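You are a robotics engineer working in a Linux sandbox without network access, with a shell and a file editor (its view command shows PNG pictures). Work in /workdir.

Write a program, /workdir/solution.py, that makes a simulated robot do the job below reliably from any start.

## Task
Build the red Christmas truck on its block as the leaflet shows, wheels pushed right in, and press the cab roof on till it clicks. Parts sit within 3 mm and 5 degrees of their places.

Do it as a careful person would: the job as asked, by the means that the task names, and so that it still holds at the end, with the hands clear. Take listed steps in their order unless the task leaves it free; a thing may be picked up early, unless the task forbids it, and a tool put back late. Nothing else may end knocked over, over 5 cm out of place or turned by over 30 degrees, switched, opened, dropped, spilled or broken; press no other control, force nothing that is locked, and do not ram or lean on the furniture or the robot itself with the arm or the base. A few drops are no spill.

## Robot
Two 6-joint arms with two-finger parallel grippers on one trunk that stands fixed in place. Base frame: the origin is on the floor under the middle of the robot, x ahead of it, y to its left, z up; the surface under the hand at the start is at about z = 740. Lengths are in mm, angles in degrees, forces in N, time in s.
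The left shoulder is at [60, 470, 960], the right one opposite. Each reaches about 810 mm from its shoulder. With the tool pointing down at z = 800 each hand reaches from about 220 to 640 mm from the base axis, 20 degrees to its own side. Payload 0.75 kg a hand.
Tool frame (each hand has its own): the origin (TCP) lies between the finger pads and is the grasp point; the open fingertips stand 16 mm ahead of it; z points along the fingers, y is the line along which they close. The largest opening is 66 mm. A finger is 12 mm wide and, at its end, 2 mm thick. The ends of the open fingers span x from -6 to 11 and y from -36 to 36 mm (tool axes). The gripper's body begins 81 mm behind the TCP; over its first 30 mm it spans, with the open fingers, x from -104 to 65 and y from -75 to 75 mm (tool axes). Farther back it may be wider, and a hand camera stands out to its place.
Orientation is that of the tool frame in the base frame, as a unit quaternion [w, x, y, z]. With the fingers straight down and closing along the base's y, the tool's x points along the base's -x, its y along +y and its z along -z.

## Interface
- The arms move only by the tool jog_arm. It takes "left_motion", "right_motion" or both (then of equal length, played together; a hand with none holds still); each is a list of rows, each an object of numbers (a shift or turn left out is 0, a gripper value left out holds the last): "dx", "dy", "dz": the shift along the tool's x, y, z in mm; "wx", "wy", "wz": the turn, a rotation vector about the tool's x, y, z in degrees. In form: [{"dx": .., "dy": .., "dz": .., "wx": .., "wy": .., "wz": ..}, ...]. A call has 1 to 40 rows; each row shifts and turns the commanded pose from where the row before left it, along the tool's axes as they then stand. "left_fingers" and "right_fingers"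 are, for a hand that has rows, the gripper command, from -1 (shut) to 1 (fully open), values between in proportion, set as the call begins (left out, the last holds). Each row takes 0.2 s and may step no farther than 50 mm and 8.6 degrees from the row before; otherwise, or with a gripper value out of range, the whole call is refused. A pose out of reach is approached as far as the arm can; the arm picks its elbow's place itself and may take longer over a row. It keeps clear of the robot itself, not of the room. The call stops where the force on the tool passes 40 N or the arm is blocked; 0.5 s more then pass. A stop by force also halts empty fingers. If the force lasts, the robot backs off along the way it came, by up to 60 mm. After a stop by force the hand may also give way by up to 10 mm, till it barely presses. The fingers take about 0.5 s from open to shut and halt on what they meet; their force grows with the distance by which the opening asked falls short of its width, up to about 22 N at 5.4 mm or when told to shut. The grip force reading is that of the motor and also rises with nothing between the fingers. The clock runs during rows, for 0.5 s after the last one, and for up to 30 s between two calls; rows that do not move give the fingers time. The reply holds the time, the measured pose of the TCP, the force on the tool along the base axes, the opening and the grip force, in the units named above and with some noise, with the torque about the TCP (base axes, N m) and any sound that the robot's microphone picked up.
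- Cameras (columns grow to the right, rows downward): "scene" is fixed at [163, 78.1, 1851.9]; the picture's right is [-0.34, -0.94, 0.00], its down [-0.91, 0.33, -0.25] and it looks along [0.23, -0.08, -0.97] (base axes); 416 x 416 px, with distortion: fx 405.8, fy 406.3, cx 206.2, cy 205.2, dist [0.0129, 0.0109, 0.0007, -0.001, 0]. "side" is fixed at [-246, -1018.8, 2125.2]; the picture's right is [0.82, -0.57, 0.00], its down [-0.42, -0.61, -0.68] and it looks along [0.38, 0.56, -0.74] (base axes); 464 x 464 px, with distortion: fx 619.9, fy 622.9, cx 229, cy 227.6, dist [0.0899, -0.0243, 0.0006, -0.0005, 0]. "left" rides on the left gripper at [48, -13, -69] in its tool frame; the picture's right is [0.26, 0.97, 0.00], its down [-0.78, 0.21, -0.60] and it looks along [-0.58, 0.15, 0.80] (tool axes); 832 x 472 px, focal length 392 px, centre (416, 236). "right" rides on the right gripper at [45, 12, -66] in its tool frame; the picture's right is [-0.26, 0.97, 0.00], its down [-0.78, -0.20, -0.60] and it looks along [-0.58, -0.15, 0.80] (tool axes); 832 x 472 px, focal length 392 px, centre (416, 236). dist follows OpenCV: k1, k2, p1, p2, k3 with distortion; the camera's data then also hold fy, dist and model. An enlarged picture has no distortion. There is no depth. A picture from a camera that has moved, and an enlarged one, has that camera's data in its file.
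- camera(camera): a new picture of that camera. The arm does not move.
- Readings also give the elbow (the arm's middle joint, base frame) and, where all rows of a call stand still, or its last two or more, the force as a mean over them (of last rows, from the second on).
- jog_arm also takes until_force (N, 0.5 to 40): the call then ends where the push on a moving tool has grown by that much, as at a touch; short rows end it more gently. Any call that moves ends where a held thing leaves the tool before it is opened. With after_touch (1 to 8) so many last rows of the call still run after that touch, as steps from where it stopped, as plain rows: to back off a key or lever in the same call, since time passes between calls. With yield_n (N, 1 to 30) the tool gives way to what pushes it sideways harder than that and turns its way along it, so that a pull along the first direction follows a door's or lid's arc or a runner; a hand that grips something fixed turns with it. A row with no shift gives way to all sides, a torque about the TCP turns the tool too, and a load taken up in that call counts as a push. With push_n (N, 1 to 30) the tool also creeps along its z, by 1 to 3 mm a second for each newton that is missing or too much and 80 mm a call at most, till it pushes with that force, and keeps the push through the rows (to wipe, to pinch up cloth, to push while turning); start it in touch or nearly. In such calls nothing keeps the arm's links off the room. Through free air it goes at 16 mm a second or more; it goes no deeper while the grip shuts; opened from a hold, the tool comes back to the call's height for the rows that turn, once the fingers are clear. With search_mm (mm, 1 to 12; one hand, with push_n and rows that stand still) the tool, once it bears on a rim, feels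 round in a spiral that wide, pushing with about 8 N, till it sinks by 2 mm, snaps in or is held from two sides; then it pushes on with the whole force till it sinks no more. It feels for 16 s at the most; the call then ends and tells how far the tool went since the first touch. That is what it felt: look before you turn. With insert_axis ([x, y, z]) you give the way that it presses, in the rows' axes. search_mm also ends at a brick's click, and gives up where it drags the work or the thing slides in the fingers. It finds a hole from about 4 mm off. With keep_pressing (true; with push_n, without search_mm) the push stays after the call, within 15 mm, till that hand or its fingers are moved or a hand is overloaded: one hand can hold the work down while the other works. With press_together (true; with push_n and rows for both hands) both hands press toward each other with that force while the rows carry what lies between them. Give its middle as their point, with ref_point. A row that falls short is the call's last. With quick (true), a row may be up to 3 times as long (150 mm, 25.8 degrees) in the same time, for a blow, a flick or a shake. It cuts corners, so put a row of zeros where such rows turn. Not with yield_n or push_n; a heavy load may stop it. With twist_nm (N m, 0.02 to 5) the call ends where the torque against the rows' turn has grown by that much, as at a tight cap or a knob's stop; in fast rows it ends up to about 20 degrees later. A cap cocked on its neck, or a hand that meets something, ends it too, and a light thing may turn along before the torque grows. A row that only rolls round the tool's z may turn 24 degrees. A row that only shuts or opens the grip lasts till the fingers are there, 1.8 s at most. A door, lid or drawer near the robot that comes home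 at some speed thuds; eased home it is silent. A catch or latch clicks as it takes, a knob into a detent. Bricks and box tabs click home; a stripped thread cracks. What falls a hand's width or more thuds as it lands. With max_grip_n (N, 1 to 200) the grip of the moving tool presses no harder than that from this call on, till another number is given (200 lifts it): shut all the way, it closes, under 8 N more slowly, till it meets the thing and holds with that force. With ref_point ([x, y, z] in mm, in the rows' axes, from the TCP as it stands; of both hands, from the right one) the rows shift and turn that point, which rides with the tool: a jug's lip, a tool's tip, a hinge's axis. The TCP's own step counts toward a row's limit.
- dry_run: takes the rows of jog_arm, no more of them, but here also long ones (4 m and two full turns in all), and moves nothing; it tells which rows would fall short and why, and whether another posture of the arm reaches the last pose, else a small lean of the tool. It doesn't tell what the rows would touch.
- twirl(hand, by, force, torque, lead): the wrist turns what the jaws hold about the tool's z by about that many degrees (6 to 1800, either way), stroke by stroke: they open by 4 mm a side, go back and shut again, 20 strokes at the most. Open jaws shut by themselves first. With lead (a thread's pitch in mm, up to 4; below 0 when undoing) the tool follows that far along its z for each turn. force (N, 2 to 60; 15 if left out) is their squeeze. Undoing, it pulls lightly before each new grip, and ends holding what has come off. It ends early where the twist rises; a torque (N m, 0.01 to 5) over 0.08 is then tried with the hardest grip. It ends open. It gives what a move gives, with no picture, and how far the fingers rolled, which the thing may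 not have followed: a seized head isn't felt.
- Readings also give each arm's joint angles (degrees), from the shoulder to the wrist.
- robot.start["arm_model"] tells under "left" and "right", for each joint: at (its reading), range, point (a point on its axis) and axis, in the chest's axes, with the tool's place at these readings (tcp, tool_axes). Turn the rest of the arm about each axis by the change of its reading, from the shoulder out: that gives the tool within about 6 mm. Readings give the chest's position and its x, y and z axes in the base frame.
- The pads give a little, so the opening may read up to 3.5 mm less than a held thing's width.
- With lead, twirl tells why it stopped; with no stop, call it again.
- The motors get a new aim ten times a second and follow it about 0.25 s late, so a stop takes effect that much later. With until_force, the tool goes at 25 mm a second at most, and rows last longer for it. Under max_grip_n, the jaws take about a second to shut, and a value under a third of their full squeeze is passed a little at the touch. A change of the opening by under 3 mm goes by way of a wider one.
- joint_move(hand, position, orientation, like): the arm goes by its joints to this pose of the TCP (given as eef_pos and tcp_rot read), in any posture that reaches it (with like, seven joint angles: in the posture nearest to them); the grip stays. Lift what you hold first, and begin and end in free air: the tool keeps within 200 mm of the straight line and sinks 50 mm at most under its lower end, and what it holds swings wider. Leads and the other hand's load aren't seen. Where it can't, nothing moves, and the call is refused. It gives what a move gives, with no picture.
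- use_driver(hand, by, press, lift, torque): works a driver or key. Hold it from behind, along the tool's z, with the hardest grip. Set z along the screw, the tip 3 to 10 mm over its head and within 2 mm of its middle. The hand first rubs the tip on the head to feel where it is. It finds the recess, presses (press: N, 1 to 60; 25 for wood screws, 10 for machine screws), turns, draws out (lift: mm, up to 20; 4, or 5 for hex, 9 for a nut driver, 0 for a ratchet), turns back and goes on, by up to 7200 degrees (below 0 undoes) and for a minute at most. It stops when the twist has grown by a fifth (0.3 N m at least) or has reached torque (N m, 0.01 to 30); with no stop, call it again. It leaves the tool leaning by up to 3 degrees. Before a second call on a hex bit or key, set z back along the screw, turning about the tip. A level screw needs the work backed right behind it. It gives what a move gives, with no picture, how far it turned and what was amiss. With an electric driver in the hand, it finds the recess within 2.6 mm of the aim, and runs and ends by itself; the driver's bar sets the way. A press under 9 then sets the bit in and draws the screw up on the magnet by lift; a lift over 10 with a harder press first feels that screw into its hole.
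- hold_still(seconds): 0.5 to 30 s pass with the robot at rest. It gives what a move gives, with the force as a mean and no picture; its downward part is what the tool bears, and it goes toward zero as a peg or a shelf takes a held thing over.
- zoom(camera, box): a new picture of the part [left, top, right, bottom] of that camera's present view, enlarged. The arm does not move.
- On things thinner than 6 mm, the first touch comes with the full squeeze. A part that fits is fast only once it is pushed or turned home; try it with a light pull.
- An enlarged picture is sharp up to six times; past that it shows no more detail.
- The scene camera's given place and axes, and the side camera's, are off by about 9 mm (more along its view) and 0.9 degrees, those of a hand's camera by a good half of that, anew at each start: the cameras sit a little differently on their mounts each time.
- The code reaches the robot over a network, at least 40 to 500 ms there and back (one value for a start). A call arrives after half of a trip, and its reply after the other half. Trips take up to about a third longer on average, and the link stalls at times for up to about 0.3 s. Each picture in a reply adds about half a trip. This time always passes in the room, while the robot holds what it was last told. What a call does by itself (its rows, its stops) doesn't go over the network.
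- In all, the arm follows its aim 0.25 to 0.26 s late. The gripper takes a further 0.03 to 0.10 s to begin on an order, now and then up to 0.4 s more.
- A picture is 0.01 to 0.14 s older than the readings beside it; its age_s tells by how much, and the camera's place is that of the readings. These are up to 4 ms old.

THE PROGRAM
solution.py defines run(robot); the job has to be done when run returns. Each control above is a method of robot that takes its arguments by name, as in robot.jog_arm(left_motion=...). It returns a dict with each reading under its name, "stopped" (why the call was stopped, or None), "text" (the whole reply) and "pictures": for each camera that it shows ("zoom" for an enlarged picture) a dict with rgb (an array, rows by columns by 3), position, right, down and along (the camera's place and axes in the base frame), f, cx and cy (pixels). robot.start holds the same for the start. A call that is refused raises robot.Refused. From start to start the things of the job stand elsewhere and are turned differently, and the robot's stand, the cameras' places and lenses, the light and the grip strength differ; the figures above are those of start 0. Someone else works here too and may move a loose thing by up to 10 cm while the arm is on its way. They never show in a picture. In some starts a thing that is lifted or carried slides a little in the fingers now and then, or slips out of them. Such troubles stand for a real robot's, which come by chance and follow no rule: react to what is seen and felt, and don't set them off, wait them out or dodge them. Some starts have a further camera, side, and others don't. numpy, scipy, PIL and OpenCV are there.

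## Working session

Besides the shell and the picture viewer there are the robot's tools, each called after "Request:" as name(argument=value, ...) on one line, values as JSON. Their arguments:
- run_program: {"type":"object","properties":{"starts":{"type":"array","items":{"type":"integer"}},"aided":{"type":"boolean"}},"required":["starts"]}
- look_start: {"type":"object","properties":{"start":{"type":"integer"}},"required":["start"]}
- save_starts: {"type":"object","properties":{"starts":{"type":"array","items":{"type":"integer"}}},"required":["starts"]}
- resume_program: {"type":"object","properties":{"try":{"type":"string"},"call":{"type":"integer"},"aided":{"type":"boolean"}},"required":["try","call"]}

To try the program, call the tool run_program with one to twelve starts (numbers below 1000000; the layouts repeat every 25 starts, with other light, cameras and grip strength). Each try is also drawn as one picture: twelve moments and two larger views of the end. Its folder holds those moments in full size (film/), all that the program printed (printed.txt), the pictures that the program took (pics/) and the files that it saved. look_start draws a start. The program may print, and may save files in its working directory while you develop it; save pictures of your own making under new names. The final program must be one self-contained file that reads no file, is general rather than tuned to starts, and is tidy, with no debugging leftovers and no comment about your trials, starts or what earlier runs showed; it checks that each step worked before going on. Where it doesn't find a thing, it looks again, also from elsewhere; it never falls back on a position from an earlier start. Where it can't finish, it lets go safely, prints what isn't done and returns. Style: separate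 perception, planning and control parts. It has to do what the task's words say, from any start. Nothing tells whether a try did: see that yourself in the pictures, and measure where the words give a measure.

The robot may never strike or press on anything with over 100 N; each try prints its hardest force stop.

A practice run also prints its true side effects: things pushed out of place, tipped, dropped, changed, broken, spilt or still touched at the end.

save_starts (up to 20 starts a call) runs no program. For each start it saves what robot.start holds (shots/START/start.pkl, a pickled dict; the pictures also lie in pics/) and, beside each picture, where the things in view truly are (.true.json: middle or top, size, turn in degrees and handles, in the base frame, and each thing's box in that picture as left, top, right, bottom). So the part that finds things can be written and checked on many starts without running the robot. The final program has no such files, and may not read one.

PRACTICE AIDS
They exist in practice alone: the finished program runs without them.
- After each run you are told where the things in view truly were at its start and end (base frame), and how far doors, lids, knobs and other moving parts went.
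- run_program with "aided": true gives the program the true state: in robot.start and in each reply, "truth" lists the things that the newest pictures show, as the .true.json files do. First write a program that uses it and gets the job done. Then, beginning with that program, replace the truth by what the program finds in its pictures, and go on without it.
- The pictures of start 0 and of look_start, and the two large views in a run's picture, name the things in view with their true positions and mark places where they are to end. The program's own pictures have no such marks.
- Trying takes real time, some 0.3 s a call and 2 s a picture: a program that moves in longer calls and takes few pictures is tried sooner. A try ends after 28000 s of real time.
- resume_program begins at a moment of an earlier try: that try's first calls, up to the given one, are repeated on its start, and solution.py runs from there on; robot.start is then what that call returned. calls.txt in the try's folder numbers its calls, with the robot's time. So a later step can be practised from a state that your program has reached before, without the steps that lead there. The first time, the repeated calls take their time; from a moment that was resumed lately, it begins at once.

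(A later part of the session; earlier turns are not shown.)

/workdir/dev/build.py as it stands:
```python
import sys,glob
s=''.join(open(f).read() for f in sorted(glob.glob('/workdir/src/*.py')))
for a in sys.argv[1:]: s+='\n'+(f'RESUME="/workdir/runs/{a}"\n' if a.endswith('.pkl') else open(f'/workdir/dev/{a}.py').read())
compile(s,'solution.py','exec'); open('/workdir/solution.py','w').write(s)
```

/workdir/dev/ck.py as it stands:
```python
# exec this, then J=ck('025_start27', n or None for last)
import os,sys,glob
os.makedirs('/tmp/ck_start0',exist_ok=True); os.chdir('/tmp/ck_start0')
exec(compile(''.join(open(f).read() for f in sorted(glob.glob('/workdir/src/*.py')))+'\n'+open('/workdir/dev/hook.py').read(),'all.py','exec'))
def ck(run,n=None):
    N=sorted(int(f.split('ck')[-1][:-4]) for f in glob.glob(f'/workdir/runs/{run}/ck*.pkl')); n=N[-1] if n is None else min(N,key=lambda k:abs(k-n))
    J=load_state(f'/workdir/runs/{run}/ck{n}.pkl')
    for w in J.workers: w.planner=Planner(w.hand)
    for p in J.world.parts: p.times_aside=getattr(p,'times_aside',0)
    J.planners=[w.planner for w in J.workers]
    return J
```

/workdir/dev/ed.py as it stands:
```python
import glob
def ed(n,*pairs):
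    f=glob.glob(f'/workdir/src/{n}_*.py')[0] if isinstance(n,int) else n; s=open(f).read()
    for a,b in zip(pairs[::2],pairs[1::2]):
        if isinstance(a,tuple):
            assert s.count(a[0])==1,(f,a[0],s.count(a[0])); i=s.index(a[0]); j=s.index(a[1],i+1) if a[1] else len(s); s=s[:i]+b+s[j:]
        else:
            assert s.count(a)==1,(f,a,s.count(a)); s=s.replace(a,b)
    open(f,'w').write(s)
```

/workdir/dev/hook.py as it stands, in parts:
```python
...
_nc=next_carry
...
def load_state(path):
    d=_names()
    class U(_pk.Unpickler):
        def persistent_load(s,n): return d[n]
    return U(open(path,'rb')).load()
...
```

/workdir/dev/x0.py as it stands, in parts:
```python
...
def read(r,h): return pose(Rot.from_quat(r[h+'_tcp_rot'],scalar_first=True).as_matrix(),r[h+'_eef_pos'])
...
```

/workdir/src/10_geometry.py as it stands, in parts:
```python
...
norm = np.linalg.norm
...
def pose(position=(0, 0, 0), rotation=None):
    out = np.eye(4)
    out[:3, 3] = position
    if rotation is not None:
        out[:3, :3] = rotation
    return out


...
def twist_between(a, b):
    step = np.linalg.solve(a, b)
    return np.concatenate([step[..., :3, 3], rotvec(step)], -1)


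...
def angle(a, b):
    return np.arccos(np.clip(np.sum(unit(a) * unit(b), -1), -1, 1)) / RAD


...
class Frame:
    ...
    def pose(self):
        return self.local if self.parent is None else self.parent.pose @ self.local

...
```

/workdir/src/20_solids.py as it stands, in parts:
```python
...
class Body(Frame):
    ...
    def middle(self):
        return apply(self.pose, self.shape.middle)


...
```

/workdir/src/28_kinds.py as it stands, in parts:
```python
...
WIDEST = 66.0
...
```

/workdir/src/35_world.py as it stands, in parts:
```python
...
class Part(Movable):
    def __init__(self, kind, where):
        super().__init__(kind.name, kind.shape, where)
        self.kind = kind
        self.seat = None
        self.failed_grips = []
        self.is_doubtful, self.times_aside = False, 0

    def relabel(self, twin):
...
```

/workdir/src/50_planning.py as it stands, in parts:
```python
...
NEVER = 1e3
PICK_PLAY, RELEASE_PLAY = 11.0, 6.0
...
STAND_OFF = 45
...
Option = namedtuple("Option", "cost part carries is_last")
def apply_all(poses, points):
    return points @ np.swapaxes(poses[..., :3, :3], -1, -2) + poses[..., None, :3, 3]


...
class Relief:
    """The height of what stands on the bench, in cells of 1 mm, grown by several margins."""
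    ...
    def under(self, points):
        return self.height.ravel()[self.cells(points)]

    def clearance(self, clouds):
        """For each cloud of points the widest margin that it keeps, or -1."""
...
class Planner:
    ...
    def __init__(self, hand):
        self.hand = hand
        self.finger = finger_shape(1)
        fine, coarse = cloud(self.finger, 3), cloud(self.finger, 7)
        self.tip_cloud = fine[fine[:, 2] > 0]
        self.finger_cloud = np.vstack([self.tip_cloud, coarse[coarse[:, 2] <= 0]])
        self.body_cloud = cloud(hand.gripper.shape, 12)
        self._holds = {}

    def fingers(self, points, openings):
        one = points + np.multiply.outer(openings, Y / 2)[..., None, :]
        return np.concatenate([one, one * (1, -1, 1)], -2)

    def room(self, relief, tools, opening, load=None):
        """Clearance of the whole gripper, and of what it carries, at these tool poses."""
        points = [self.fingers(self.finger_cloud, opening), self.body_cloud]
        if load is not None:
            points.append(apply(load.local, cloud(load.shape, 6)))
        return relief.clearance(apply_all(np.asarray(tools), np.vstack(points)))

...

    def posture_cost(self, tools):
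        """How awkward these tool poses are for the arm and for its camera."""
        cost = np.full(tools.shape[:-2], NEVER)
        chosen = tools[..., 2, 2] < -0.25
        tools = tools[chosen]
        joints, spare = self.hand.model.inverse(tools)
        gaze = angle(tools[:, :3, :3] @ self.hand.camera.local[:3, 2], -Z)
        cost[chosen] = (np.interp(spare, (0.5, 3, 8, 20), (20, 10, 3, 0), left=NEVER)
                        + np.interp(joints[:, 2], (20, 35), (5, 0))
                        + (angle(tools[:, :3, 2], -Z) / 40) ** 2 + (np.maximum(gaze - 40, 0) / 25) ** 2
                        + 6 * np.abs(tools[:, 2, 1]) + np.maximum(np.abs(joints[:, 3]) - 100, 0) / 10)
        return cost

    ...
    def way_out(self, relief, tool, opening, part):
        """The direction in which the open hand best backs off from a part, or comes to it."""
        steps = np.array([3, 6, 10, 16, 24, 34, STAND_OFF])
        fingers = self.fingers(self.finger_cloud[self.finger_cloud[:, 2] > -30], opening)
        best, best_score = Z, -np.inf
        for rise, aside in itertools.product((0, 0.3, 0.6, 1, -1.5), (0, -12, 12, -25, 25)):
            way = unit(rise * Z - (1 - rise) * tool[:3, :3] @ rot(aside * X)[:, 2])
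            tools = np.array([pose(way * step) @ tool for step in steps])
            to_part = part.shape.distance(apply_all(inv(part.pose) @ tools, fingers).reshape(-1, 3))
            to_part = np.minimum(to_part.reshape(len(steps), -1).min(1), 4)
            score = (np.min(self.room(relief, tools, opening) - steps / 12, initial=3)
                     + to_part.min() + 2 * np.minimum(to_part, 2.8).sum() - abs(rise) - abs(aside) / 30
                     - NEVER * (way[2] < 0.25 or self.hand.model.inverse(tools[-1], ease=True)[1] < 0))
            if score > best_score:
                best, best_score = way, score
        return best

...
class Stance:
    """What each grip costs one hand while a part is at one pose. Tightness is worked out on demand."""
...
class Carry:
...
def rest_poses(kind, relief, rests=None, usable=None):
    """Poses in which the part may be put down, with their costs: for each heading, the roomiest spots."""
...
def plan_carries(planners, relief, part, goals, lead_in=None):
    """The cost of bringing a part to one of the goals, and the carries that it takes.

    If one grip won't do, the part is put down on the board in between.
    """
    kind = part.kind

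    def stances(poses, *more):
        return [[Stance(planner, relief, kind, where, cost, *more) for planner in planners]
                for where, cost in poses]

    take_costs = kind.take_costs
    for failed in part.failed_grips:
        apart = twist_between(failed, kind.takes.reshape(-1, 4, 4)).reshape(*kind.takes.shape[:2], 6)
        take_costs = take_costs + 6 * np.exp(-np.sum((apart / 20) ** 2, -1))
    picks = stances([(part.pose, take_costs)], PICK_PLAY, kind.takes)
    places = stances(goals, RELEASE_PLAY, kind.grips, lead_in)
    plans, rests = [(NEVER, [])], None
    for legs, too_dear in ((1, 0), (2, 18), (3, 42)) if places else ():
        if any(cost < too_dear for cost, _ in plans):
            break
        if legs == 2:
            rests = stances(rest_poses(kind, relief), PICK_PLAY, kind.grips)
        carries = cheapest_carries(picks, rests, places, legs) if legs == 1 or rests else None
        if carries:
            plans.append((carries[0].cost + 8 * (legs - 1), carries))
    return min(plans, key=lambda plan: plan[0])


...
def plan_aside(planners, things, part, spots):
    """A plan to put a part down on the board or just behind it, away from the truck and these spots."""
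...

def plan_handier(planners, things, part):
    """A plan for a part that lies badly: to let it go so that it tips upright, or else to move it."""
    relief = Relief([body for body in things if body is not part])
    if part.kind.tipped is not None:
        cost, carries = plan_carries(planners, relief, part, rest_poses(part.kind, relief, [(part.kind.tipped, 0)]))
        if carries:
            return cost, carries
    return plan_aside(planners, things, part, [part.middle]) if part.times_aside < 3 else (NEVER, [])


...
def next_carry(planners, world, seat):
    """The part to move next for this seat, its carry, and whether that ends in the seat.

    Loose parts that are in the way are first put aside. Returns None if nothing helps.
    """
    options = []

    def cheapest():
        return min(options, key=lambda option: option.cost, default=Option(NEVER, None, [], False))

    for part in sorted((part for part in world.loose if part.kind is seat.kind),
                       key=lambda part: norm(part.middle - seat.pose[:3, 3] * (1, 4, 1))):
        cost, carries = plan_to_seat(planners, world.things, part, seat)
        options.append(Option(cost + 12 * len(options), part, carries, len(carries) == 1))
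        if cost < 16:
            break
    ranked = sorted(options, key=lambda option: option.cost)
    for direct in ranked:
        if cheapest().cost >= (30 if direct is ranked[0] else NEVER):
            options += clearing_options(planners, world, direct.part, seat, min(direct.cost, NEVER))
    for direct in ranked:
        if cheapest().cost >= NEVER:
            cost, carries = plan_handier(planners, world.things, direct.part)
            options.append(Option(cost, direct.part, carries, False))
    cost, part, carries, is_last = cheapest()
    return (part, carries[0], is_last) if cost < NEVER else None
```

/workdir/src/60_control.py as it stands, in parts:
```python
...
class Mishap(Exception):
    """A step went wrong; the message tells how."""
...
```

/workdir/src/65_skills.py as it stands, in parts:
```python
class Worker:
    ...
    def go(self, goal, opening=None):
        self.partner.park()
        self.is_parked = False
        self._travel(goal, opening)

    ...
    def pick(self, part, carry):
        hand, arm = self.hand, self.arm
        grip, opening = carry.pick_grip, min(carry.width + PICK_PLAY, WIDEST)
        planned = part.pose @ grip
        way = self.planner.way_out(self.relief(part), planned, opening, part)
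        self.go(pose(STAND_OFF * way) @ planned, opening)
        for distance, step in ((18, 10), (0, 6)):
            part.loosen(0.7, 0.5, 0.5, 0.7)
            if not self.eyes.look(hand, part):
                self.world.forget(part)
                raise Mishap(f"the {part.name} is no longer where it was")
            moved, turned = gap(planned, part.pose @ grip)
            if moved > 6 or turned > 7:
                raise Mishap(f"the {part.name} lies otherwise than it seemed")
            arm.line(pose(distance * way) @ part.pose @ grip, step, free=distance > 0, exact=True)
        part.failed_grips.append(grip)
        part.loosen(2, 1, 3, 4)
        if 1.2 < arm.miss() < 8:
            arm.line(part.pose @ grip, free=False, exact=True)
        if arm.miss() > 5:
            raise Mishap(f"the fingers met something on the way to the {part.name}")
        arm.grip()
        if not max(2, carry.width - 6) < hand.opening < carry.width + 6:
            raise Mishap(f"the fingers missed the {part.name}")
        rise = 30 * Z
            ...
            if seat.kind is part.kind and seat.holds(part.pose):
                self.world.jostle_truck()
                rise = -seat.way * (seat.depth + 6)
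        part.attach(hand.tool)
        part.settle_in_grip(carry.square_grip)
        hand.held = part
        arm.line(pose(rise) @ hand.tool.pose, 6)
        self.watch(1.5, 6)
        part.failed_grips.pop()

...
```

```bash
cd /workdir && cat > /tmp/e1.py <<'EOF'
exec(open('/workdir/dev/ed.py').read())
ed(35, """        self.seat = None
        self.failed_grips = []
        self.is_doubtful, self.times_aside = False, 0
""", """        self.seat, self.is_doubtful, self.times_aside = None, False, 0
""")
ed(50, """        self._holds = {}
""", """        self.failed_picks, self._holds = [], {}
""",
'''    def posture_cost(self, tools):
''', '''    def take_costs(self, part):
        """What each way to take a part costs, with a surcharge on those like one that has failed."""
        tools, costs = part.pose @ part.kind.takes, part.kind.take_costs
        for failed in self.failed_picks:
            apart = twist_between(failed, tools.reshape(-1, 4, 4)).reshape(*tools.shape[:2], 6)
            costs = costs + 6 * np.exp(-np.sum((apart / 20) ** 2, -1))
        return costs

    def posture_cost(self, tools):
''',
"""            score = (np.min(self.room(relief, tools, opening) - steps / 12, initial=3)
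""", """            room = self.room(relief, tools, opening)
            rams = room[-1] < 0 or relief.clearance(apply_all(tools[2:], self.body_cloud)).min() < 0
            score = (np.min(room - steps / 12, initial=3) - 100 * rams
""",
"""    take_costs = kind.take_costs
    for failed in part.failed_grips:
        apart = twist_between(failed, kind.takes.reshape(-1, 4, 4)).reshape(*kind.takes.shape[:2], 6)
        take_costs = take_costs + 6 * np.exp(-np.sum((apart / 20) ** 2, -1))
    picks = stances([(part.pose, take_costs)], PICK_PLAY, kind.takes)
""", """    picks = [[Stance(planner, relief, kind, part.pose, planner.take_costs(part), PICK_PLAY, kind.takes)
              for planner in planners]]
""",
'''def plan_handier(planners, things, part):
    """A plan for a part that lies badly: to let it go so that it tips upright, or else to move it."""
    relief = Relief([body for body in things if body is not part])
    if part.kind.tipped is not None:
        cost, carries = plan_carries(planners, relief, part, rest_poses(part.kind, relief, [(part.kind.tipped, 0)]))
        if carries:
            return cost, carries
    return plan_aside(planners, things, part, [part.middle]) if part.times_aside < 3 else (NEVER, [])
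''', '''def plan_tipping(planners, things, part):
    """A plan to let go of a part that lies badly in such a pose that it tips upright."""
    up, tipped = part.pose[2, :3], part.kind.tipped
    if tipped is None or angle(up, Z) < 25 or angle(up, tipped) > 125:
        return NEVER, []
    relief = Relief([body for body in things if body is not part])
    return plan_carries(planners, relief, part, rest_poses(part.kind, relief, [(tipped, 0)]))
''',
"""    for direct in ranked:
        if cheapest().cost >= NEVER:
            cost, carries = plan_handier(planners, world.things, direct.part)
            options.append(Option(cost, direct.part, carries, False))
""", """    for _, part, _, _ in ranked:
        if cheapest().cost >= 30:
            cost, carries = plan_tipping(planners, world.things, part)
            options.append(Option(cost + 22 + 10 * part.times_aside, part, carries, False))
        if cheapest().cost >= NEVER and part.times_aside < 3:
            cost, carries = plan_aside(planners, world.things, part, [part.middle])
            options.append(Option(cost, part, carries, False))
""")
ed(65, """        planned = part.pose @ grip
        way = self.planner.way_out(self.relief(part), planned, opening, part)
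        self.go(pose(STAND_OFF * way) @ planned, opening)
""", """        planned, relief = part.pose @ grip, self.relief(part)
        self.planner.failed_picks.append(planned)
        way = self.planner.way_out(relief, planned, opening, part)
        if self.planner.room(relief, [pose(STAND_OFF * way) @ planned], opening)[0] < 0:
            raise Mishap(f"there is no room to come at the {part.name}")
        self.go(pose(STAND_OFF * way) @ planned, opening)
""",
"""        part.failed_grips.append(grip)
""", "",
"part.failed_grips.pop()", "self.planner.failed_picks.pop()")
EOF
python /tmp/e1.py; grep -n "==\|MISHAP\|CK" runs/034_start126/log.txt | cut -c1-200 | sed -n 1,140p | tail -90; sed -n 1,200p dev/hook.py | grep -n "load_state" -A22 | head -70
```

```text
30: 135.2 CK 89
31: 135.2 == front left wheel 0.1s wheel [-113. 150. 22.] cost 3 l w46 tilt20 gaze18 skew0 spare27 at[ 0. -7. -3.] short2/0
52: 239.8 CK 131
53: 239.8 == front right wheel 0.1s wheel [ -28. -145. 22.] cost 4 r w46 tilt20 gaze17 skew0 spare22 at[ 0. -7. -3.] short2/0
68: 304.5 CK 160
69: 304.5 == rear right wheel 0.1s wheel [-135. -125. 23.] cost 4 r w46 tilt10 gaze26 skew0 spare20 at[ 0. -8. -3.] short2/0
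85: 360.7 CK 188
86: 360.7 == rear left wheel 1.6s bed side [ 58. 102. 14.] cost 51 l w34 tilt44 gaze80 skew90 spare1 at[-40. 0. 17.]
90: 378.6 CK 193
91: 378.6 == rear left wheel 1.8s bed side [ 57. 103. 15.] cost 46 l w34 tilt45 gaze81 skew90 spare2 at[40. 0. 17.]
99: 415.0 CK 209
100: 415.0 == rear left wheel 0.1s wheel [ 3. 134. 23.] cost 8 l w46 tilt25 gaze17 skew15 spare19 at[-1. -7. -3.] short2/0
116: 470.3 CK 238
117: 470.3 == cab 0.1s cab [ -45. -241. 38.] cost 0 r w56 tilt0 gaze36 skew0 spare26 at[ 0. 0. 55.] short0/0
133: 530.8 CK 268
134: 530.8 == hood 0.1s hood [-131. 253. 19.] cost 1 l w50 tilt10 gaze27 skew0 spare19 at[-28. 0. 19.] short0/0
149: 596.2 CK 297
150: 596.2 == roof 0.1s roof [-135. -285. 8.] cost 1 r w57 tilt0 gaze36 skew0 spare27 at[0. 0. 8.] short0/0
167: 656.3 CK 326
168: 656.3 == grille 0.5s grille [-25. 245. 24.] cost 12 l w46 tilt30 gaze66 skew0 spare24 at[ 0. 0. 38.] short5/0
207: 776.9 CK 386
211: 793.0 == left bed side 7.0s bed side [-67. 171. 15.] cost 60 l w14 tilt50 gaze18 skew5 spare28 at[ 0. 0. 30.]
215: 827.1 MISHAP the left arm was stopped: stopped in row 1 (left hand): the held thing left the tool; the commanded pose is now the measured one
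216: 831.4 CK 403
217: 831.4 == left bed side 12.1s tree [ 44. -246. 51.] cost 0 r w33 tilt0 gaze36 skew0 spare37 at[ 0. 0. 45.]
225: 880.8 CK 421
226: 880.8 == left bed side 6.6s bed side [-104. -187. 15.] cost 48 r w14 tilt7 gaze42 skew5 spare36 at[ 0. 0. 30.]
228: 895.0 MISHAP the right arm was stopped: stopped in row 24 (right hand): the force on the tool passed its limit at 55 N (the readings are from after the stop); the commanded pose is now the measur
229: 898.3 CK 425
230: 898.3 == left bed side 6.3s bed side [-104. -187. 15.] cost 48 r w14 tilt7 gaze42 skew5 spare36 at[ 0. 0. 30.]
232: 907.3 MISHAP the right arm was stopped: stopped in row 10 (right hand): the force on the tool passed its limit at 48 N (the readings are from after the stop); the commanded pose is now the measur
233: 910.6 CK 428
234: 910.6 == left bed side 6.5s bed side [-104. -187. 15.] cost 48 r w14 tilt7 gaze42 skew5 spare36 at[ 0. 0. 30.]
236: 920.0 MISHAP the right arm was stopped: stopped in row 11 (right hand): the force on the tool passed its limit at 40 N (the readings are from after the stop); the commanded pose is now the measur
237: 923.5 CK 431
238: 923.5 == left bed side 6.4s bed side [-104. -187. 15.] cost 48 r w14 tilt7 gaze42 skew5 spare36 at[ 0. 0. 30.]
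240: 932.8 MISHAP the right arm was stopped: stopped in row 11 (right hand): the force on the tool passed its limit at 40 N (the readings are from after the stop); the commanded pose is now the measur
241: 936.2 CK 434
242: 936.2 == left bed side 6.4s bed side [-104. -187. 15.] cost 48 r w14 tilt7 gaze42 skew5 spare36 at[ 0. 0. 30.]
244: 945.5 MISHAP the right arm was stopped: stopped in row 11 (right hand): the force on the tool passed its limit at 42 N (the readings are from after the stop); the commanded pose is now the measur
245: 949.0 CK 437
246: 949.0 == left bed side 6.4s bed side [-104. -187. 15.] cost 48 r w14 tilt7 gaze42 skew5 spare36 at[ 0. 0. 30.]
248: 958.3 MISHAP the right arm was stopped: stopped in row 11 (right hand): the force on the tool passed its limit at 40 N (the readings are from after the stop); the commanded pose is now the measur
249: 961.6 CK 440
250: 961.6 == left bed side 6.3s bed side [-104. -187. 15.] cost 48 r w14 tilt7 gaze42 skew5 spare36 at[ 0. 0. 30.]
252: 970.0 MISHAP the right arm was stopped: stopped in row 7 (right hand): the force on the tool passed its limit at 43 N (the readings are from after the stop); the commanded pose is now the measure
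253: 973.5 CK 443
254: 973.5 == left bed side 6.4s bed side [-104. -187. 15.] cost 48 r w14 tilt7 gaze42 skew5 spare36 at[ 0. 0. 30.]
256: 982.6 MISHAP the right arm was stopped: stopped in row 10 (right hand): the force on the tool passed its limit at 42 N (the readings are from after the stop); the commanded pose is now the measur
257: 985.9 CK 446
258: 985.9 == left bed side 6.5s bed side [-104. -187. 15.] cost 48 r w14 tilt7 gaze42 skew5 spare36 at[ 0. 0. 30.]
260: 995.4 MISHAP the right arm was stopped: stopped in row 11 (right hand): the force on the tool passed its limit at 49 N (the readings are from after the stop); the commanded pose is now the measur
261: 998.7 CK 449
262: 998.7 == left bed side 6.4s bed side [-104. -187. 15.] cost 48 r w14 tilt7 gaze42 skew5 spare36 at[ 0. 0. 30.]
264:1008.0 MISHAP the right arm was stopped: stopped in row 11 (right hand): the force on the tool passed its limit at 46 N (the readings are from after the stop); the commanded pose is now the measur
265:1011.4 CK 452
266:1011.4 == left bed side 6.1s bed side [-104. -187. 15.] cost 48 r w14 tilt7 gaze42 skew5 spare36 at[ 0. 0. 30.]
268:1020.7 MISHAP the right arm was stopped: stopped in row 11 (right hand): the force on the tool passed its limit at 41 N (the readings are from after the stop); the commanded pose is now the measur
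269:1024.3 CK 455
270:1024.3 == left bed side 5.5s bed side [-104. -187. 15.] cost 48 r w14 tilt7 gaze42 skew5 spare36 at[ 0. 0. 30.]
272:1032.6 MISHAP the right arm was stopped: stopped in row 11 (right hand): the force on the tool passed its limit at 40 N (the readings are from after the stop); the commanded pose is now the measur
94:def load_state(path):
95-    d=_names()
96-    class U(_pk.Unpickler):
97-        def persistent_load(s,n): return d[n]
98-    return U(open(path,'rb')).load()
99-@wrap(Job,'move_something')
100-def _(f,s,seat):
101-    save_state(s,f"ck{_G['calls']}.pkl"); say('CK',_G['calls']); _pk.dump(REC,open('rec.pkl','wb')); return f(s,seat)
102-_dr=drag
103-def drag(arms,shift,force):
104-    T=[a.hand.tool.pose for a in arms]
105-    try: _dr(arms,shift,force)
106-    finally: say('DRAG',shift,*[((a.hand.tool.pose-t)[:3,3],rotvec(a.hand.tool.pose@inv(t)),a.hand.opening) for a,t in zip(arms,T)])
107-_run=run
108-def run(robot):
109-    robot=_G['robot']=_Rob(robot)
110-    try:
111-        if 'RESUME' in globals():
112:            job=load_state(RESUME); job.draws=getattr(job,'draws',0); [setattr(x,n,getattr(x,n,0)) for x in job.world.seats for n in('rejections','has_clicked')]; job.get_ready=lambda:0; _G['calls']=int(RESUME.split('ck')[-1][:-4]); del job.get_ready; Job.get_ready=lambda s:0; job.build()
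113-        else: _run(robot)
114-    except BaseException: say('CRASH',_tb.format_exc()); print('CRASH',_tb.format_exc()[-500:])
115-    finally:
116-        import resource; say('END cpu',round(_t.process_time()),'MB',resource.getrusage(0).ru_maxrss//1000); _pk.dump(REC,open('rec.pkl','wb'))
```

```bash
cd /workdir && python - <<'EOF'
exec(open('/workdir/dev/ed.py').read())
ed('/workdir/dev/hook.py', "job=load_state(RESUME); ", "job=load_state(RESUME); [setattr(p,'failed_picks',getattr(p,'failed_picks',[])) for p in job.planners]; ")
EOF
cat > /tmp/t1.py <<'EOF'
exec(open('/workdir/dev/ck.py').read())
import time
for run,n in (('034_start126',386),('034_start126',403),('034_start126',421),('034_start148',None)):
    J=ck(run,n); w=J.world
    seat=[s for s in w.seats if not s.is_done][0]
    t=time.time(); r=_nc(J.planners,w,seat)
    print(run,n,seat.name,round(time.time()-t,1), r and (r[0].name, r[0].middle.round(), r[0].pose[2,:3].round(2), round(float(r[1].cost)), r[1].hand.side, r[1].goal[2,:3].round(2), r[1].goal[:3,3].round(), r[2]))
    for p in w.loose:
        if p.kind is seat.kind: print('   ',p.middle.round(),p.pose[:3,:3].round(2).tolist())
EOF
python /tmp/t1.py
```

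```text
034_start126 386 left bed side 9.3 ('bed side', array([-104., -188.,   15.]), array([-0.,  1.,  0.]), 8, 'right', array([0. , 0.7, 0.7]), array([ -74., -203.,   15.]), False)
    [-104. -188.   15.] [[-0.97, 0.0, -0.24], [-0.24, -0.0, 0.97], [-0.0, 1.0, 0.0]]
    [-67. 171.  15.] [[1.0, 0.0, -0.01], [-0.01, -0.0, -1.0], [-0.0, 1.0, -0.0]]
034_start126 403 left bed side 8.9 ('bed side', array([-104., -187.,   15.]), array([ 0.,  1., -0.]), 8, 'right', array([0. , 0.7, 0.7]), array([ -74., -203.,   15.]), False)
    [-67. 172.  15.] [[1.0, -0.0, -0.01], [-0.01, -0.01, -1.0], [0.0, 1.0, -0.01]]
    [-104. -187.   15.] [[0.97, -0.0, 0.24], [0.24, -0.0, -0.97], [0.0, 1.0, -0.0]]
034_start126 421 left bed side 8.5 ('bed side', array([-104., -187.,   15.]), array([ 0.,  1., -0.]), 8, 'right', array([0. , 0.7, 0.7]), array([ -66., -219.,   15.]), False)
    [-67. 172.  15.] [[1.0, -0.0, -0.01], [-0.01, -0.01, -1.0], [0.0, 1.0, -0.01]]
    [-104. -187.   15.] [[0.97, -0.0, 0.24], [0.24, -0.0, -0.97], [0.0, 1.0, -0.0]]
034_start148 None roof 0.4 None
    [-183. -221.    6.] [[-0.97, 0.02, -0.25], [-0.02, -1.0, 0.01], [-0.25, 0.01, 0.97]]
```

```bash
cd /workdir && cat src/26_bench.py && cat > /tmp/t2.py <<'EOF'
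exec(open('/workdir/dev/ck.py').read())
J=ck('034_start148'); w=J.world
p=[p for p in w.loose if p.kind is ROOF][0]
rel=Relief([b for b in w.things if b is not p]); pl=J.planners[1]
T=(p.pose@ROOF.takes); n=T.shape[1]
pc=pl.posture_cost(T).ravel(); TT=T.reshape(-1,4,4); W=np.repeat(ROOF.widths,n)
ok=np.nonzero(pc<NEVER)[0]
f=np.concatenate([pl.fingers(pl.tip_cloud,W[ok]),pl.fingers(pl.finger_cloud,np.minimum(W[ok]+PICK_PLAY,WIDEST))],-2)
fc=rel.clearance(apply_all(TT[ok],f)); bc=rel.clearance(apply_all(TT[ok],pl.body_cloud))
for k,a,b,ff in zip(ok,fc,bc,f):
    P=apply_all(TT[k],ff); d=P[:,2]-rel.under(P); i=d.argmin()
    print(k//n,round(pc[k],1),a,b,P[i].round(),round(d[i],1))
print(w.platform.pose[:3,3]); print([(q.name,q.middle.round()) for q in w.loose if norm(q.middle-p.middle)<170])
EOF
python /tmp/t2.py | awk 'NR%6==0 || NR>95' | tail -32
```

```text
def gripper_shape(camera_y):
    """The gripper behind its fingers: bar, motor, wrist and the two cameras."""
    bracket = [(x, y, z) for y in (-24, 24)
               for x, z in ((-34, -118), (-34, -139), (-70, -143), (-108, -121), (-100, -99))]
    return Shape([box((-2.5, 0, -91), (45, 152, 24), ROBOT), box((1, 0, -102), (72, 40, 4), ROBOT),
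                  box((-8, 0, -120), (54, 50, 36), ROBOT), Solid(bracket, ROBOT),
                  box((35, camera_y, -89), (34, 10, 10), ROBOT),
                  box((54, camera_y, -79), (24, 24, 26), ROBOT, bevel=5),
                  lathe((0, 0, 0), -Z, [(138, 25), (148, 36), (235, 38)], ROBOT, sides=10)])


def link_shape(length, radius):
    return Shape([lathe((0, 0, 0), Z, [(-radius, radius), (length, radius)], ROBOT, sides=8)])


def table_shape():
    return Shape([box((184, 120, -19), (800, 1200, 20), TABLE)])


def platform_shape():
    """What the arms stand on, in the robot's base frame, with the margin that the robot keeps."""
    return Shape([box((0, 0, 800), (366, 1200, 100), ROBOT)])


def divider_shape():
    return Shape([box((0, 0, 26.5), (210, 6, 53), WOOD), box((0, 0, 6), (100, 30, 12), SHADE)])


def leaflet_shape():
    return Shape([Solid([(x, y, z) for y in (-210, 210) for x, z in ((-130, 0), (130, 0), (0, 290))],
                        WHITE)])
18 10.4 -1 -1 [-239. -260.   12.] -94.2
23 1.8 -1 -1 [-243. -194.   24.] -82.0
29 10.3 -1 -1 [-241. -254.   21.] -85.6
33 11.4 -1 -1 [-240. -270.    4.] -102.5
65 5.5 -1 -1 [-245. -321.   -4.] -109.9
69 7.1 -1 -1 [-239. -283.   17.] -89.2
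76 2.2 -1 -1 [-240. -212.   16.] -90.0
80 4.1 -1 -1 [-248. -174.   -5.] -111.5
111 15.9 -1 -1 [ -89. -198.  -16.] -15.6
```

```bash
cd /workdir && python dev/build.py hook 034_start126/ck386.pkl
```

```text
(no output)
```

Request:
resume_program(try="034_start126", call=386)

```text
start 126: the program ran to its end; ended at 1701 s after 397 calls; force stops 0; side effects: none; picture: runs/035_start126/film.png
truly, at the start (base frame, mm): truck wheel middle [312.0, 100.0, 771.0], turned 89.0 degrees; truck wheel middle [427.0, 83.0, 771.0], turned 114.0 degrees; bed side middle [546.0, 68.0, 766.0], turned -58.0 degrees; stake rail middle [525.0, 145.0, 775.0], turned 0.0 degrees; little fir tree middle [642.0, 243.0, 790.0], turned 95.0 degrees; truck wheel middle [290.0, -174.0, 771.0], turned 0.0 degrees; truck wheel middle [397.0, -195.0, 771.0], turned 116.0 degrees; bed side middle [500.0, -180.0, 766.0], turned 0.0 degrees; stake rail middle [597.0, -372.0, 762.0], turned 167.0 degrees; little fir tree middle [469.0, -296.0, 799.0], turned -169.0 degrees; truck hood middle [294.0, 203.0, 768.0], turned -164.0 degrees; truck cab middle [380.0, -290.0, 789.0], turned 0.0 degrees; radiator grille middle [400.0, 195.0, 773.0], turned 0.0 degrees; tailgate middle [470.0, 210.0, 773.0], turned 0.0 degrees; cab roof middle [290.0, -335.0, 756.0], turned -91.0 degrees; truck chassis middle [422.0, -50.0, 781.0], turned 0.0 degrees
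truly, at the end (base frame, mm): truck wheel middle [343.0, -12.0, 775.0], turned -180.0 degrees; truck wheel middle [497.0, -9.0, 775.0], turned -178.0 degrees; bed side middle [498.0, -91.0, 802.0], turned 1.0 degrees; stake rail middle [497.0, -13.0, 827.0], turned 1.0 degrees; little fir tree middle [472.0, -48.0, 826.0], turned -24.0 degrees; truck wheel middle [498.0, -86.0, 775.0], turned 1.0 degrees; truck wheel middle [344.0, -89.0, 775.0], turned 0.0 degrees; bed side middle [497.0, -5.0, 802.0], turned -179.0 degrees; stake rail middle [498.0, -83.0, 827.0], turned -179.0 degrees; little fir tree middle [524.0, -48.0, 826.0], turned 39.0 degrees; truck hood middle [344.0, -51.0, 804.0], turned 0.0 degrees; truck cab middle [409.0, -49.0, 825.0], turned 1.0 degrees; radiator grille middle [304.0, -51.0, 797.0], turned 1.0 degrees; tailgate middle [548.0, -48.0, 797.0], turned 1.0 degrees; cab roof middle [409.0, -49.0, 864.0], turned -180.0 degrees; red napkin middle [376.0, 425.0, 756.0], its own corners [[355.0, 524.0, 741.0], [283.0, 417.0, 745.0], [344.0, 330.0, 769.0], [477.0, 463.0, 741.0]], 35% lying open
At the right bed side: the bed side is no longer where it was.
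The truck is built.
```

```bash
cd /workdir; grep -n "==\|MISHAP\|INSPECT\|SURVEY\|misfit" runs/035_start126/log.txt | cut -c1-220 | head -50
```

```text
2: 781.3  misfit check front left wheel [0.7 0.9 0.9]
4: 793.0  misfit check front right wheel [0.8 1. 1.3]
6: 796.1  misfit check rear right wheel [0.6 1. 1.6]
8: 807.5  misfit check rear left wheel [0.5 1. 1. ]
10: 813.3  misfit check cab [0.1 0.4 0.1]
12: 815.7  misfit check hood [-0.2 0.4 0.4]
14: 818.5  misfit check roof [0.5 0.1 0.7]
16: 821.4  misfit check grille [0.6 0.4 0.4]
20: 836.8 INSPECT L12 3s bed side [-104. -188. 15.] up[0. 1. 0.] 0.78 -> bed side [-104. -187. 14.] up[ 0. 1. -0.] 0.83
21: 836.8 == left bed side 10.9s bed side [-104. -187. 14.] cost 8 r w34 tilt48 gaze49 skew90 spare29 at[-40. 0. 17.]
31: 890.2 SURVEY L18 2s lost [] new ['bed side [ -73. -213. 17.] up[ 0. -0. 1.] 0.84'] lacks []
32: 890.2 == left bed side 2.5s bed side [ -73. -213. 17.] cost 4 r w14 tilt20 gaze17 skew0 spare13 at[ 0. 0. 30.] short0/0
47: 964.0  misfit check left bed side [-0.6 0.3 1.7]
49: 964.0 == right bed side 5.6s bed side [-67. 171. 15.] cost 8 l w34 tilt48 gaze50 skew90 spare23 at[-40. 0. 17.]
58:1006.9 == right bed side 4.4s bed side [-25. 84. 4.] cost 78 l w14 tilt7 gaze31 skew5 spare30 at[50. 0. 26.]
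60:1016.9 MISHAP the bed side is no longer where it was
63:1026.0 SURVEY L33 2s lost [] new ['bed side [-28. 90. 15.] up[-0. 0. 1.] 0.82'] lacks []
64:1026.0 == right bed side 1.4s bed side [-28. 90. 15.] cost 9 l w14 tilt5 gaze36 skew5 spare32 at[ 0. 0. 30.]
73:1061.1 == right bed side 0.1s bed side [-98. 92. 17.] cost 2 r w14 tilt10 gaze26 skew0 spare21 at[ 0. 0. 30.] short0/0
87:1121.9  misfit check right bed side [0.2 0.2 0.1]
89:1121.9 == tailgate 0.2s tailgate [ 45. 260. 24.] cost 14 l w6 tilt45 gaze10 skew5 spare6 at[ 0. 0. 39.] short3/0
112:1222.1  misfit check tailgate [0.5 0.2 1.6]
114:1222.1 == rear tree 0.1s tree [ 44. -246. 51.] cost 1 r w33 tilt20 gaze17 skew15 spare19 at[ 2. 0. 45.] short0/0
131:1294.4  misfit check rear tree [0.6 0.3 0.1]
133:1294.4 == front tree 0.1s tree [217. 293. 41.] cost 6 l w25 tilt50 gaze16 skew15 spare12 at[-1. -4. 71.] short0/0
150:1380.0  misfit check front tree [0.5 0.7 0.3]
154:1388.0 INSPECT L81 3s stake rail [100. 195. 26.] up[ 0. -0. 1.] 0.72 -> stake rail [100. 195. 26.] up[ 0. -0. 1.] 0.68
157:1404.1 INSPECT L85 3s stake rail [ 172. -322. 13.] up[-0. 0. 1.] 0.83 -> stake rail [ 172. -322. 13.] up[-0. 0. 1.] 0.76
158:1404.1 == left stake rail 0.2s stake rail [100. 195. 26.] cost 4 l w6 tilt25 gaze17 skew5 spare16 at[ 0. 0. 24.] short0/0
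175:1491.2  misfit check left stake rail [0.3 0.4 0.1]
177:1491.2 == right stake rail 0.1s stake rail [ 172. -322. 13.] cost 0 r w6 tilt10 gaze27 skew0 spare24 at[ 0. 0. 24.] short0/0
195:1573.5  misfit check right stake rail [0.1 0.4 0.2]
197:1578.7  misfit check front right wheel [1.2 1. 1.3]
202:1606.8  misfit check front right wheel [0.9 0.4 1.4]
204:1610.6  misfit check rear right wheel [1.1 1.1 1.7]
209:1633.2  misfit check rear right wheel [1.1 0.4 1.5]
211:1638.4  misfit check hood [-0.3 0.6 0.4]
213:1641.8  misfit check roof [0.3 0.2 0.4]
215:1644.9  misfit check grille [0.5 0.3 0.5]
217:1649.9  misfit check right bed side [-0.4 0.1 0.4]
219:1653.0  misfit check tailgate [0.1 0.7 0.8]
221:1659.6  misfit check rear tree [0.4 0.3 0.2]
223:1662.4  misfit check front tree [0.6 0.6 0.2]
225:1667.7  misfit check right stake rail [0.2 0.4 0.2]
227:1681.4  misfit check front left wheel [0.7 1.3 1. ]
229:1686.7  misfit check rear left wheel [0.5 1.2 1. ]
231:1689.6  misfit check left bed side [-0.2 0.2 0.1]
233:1693.0  misfit check left stake rail [0.1 0.2 0.3]
```

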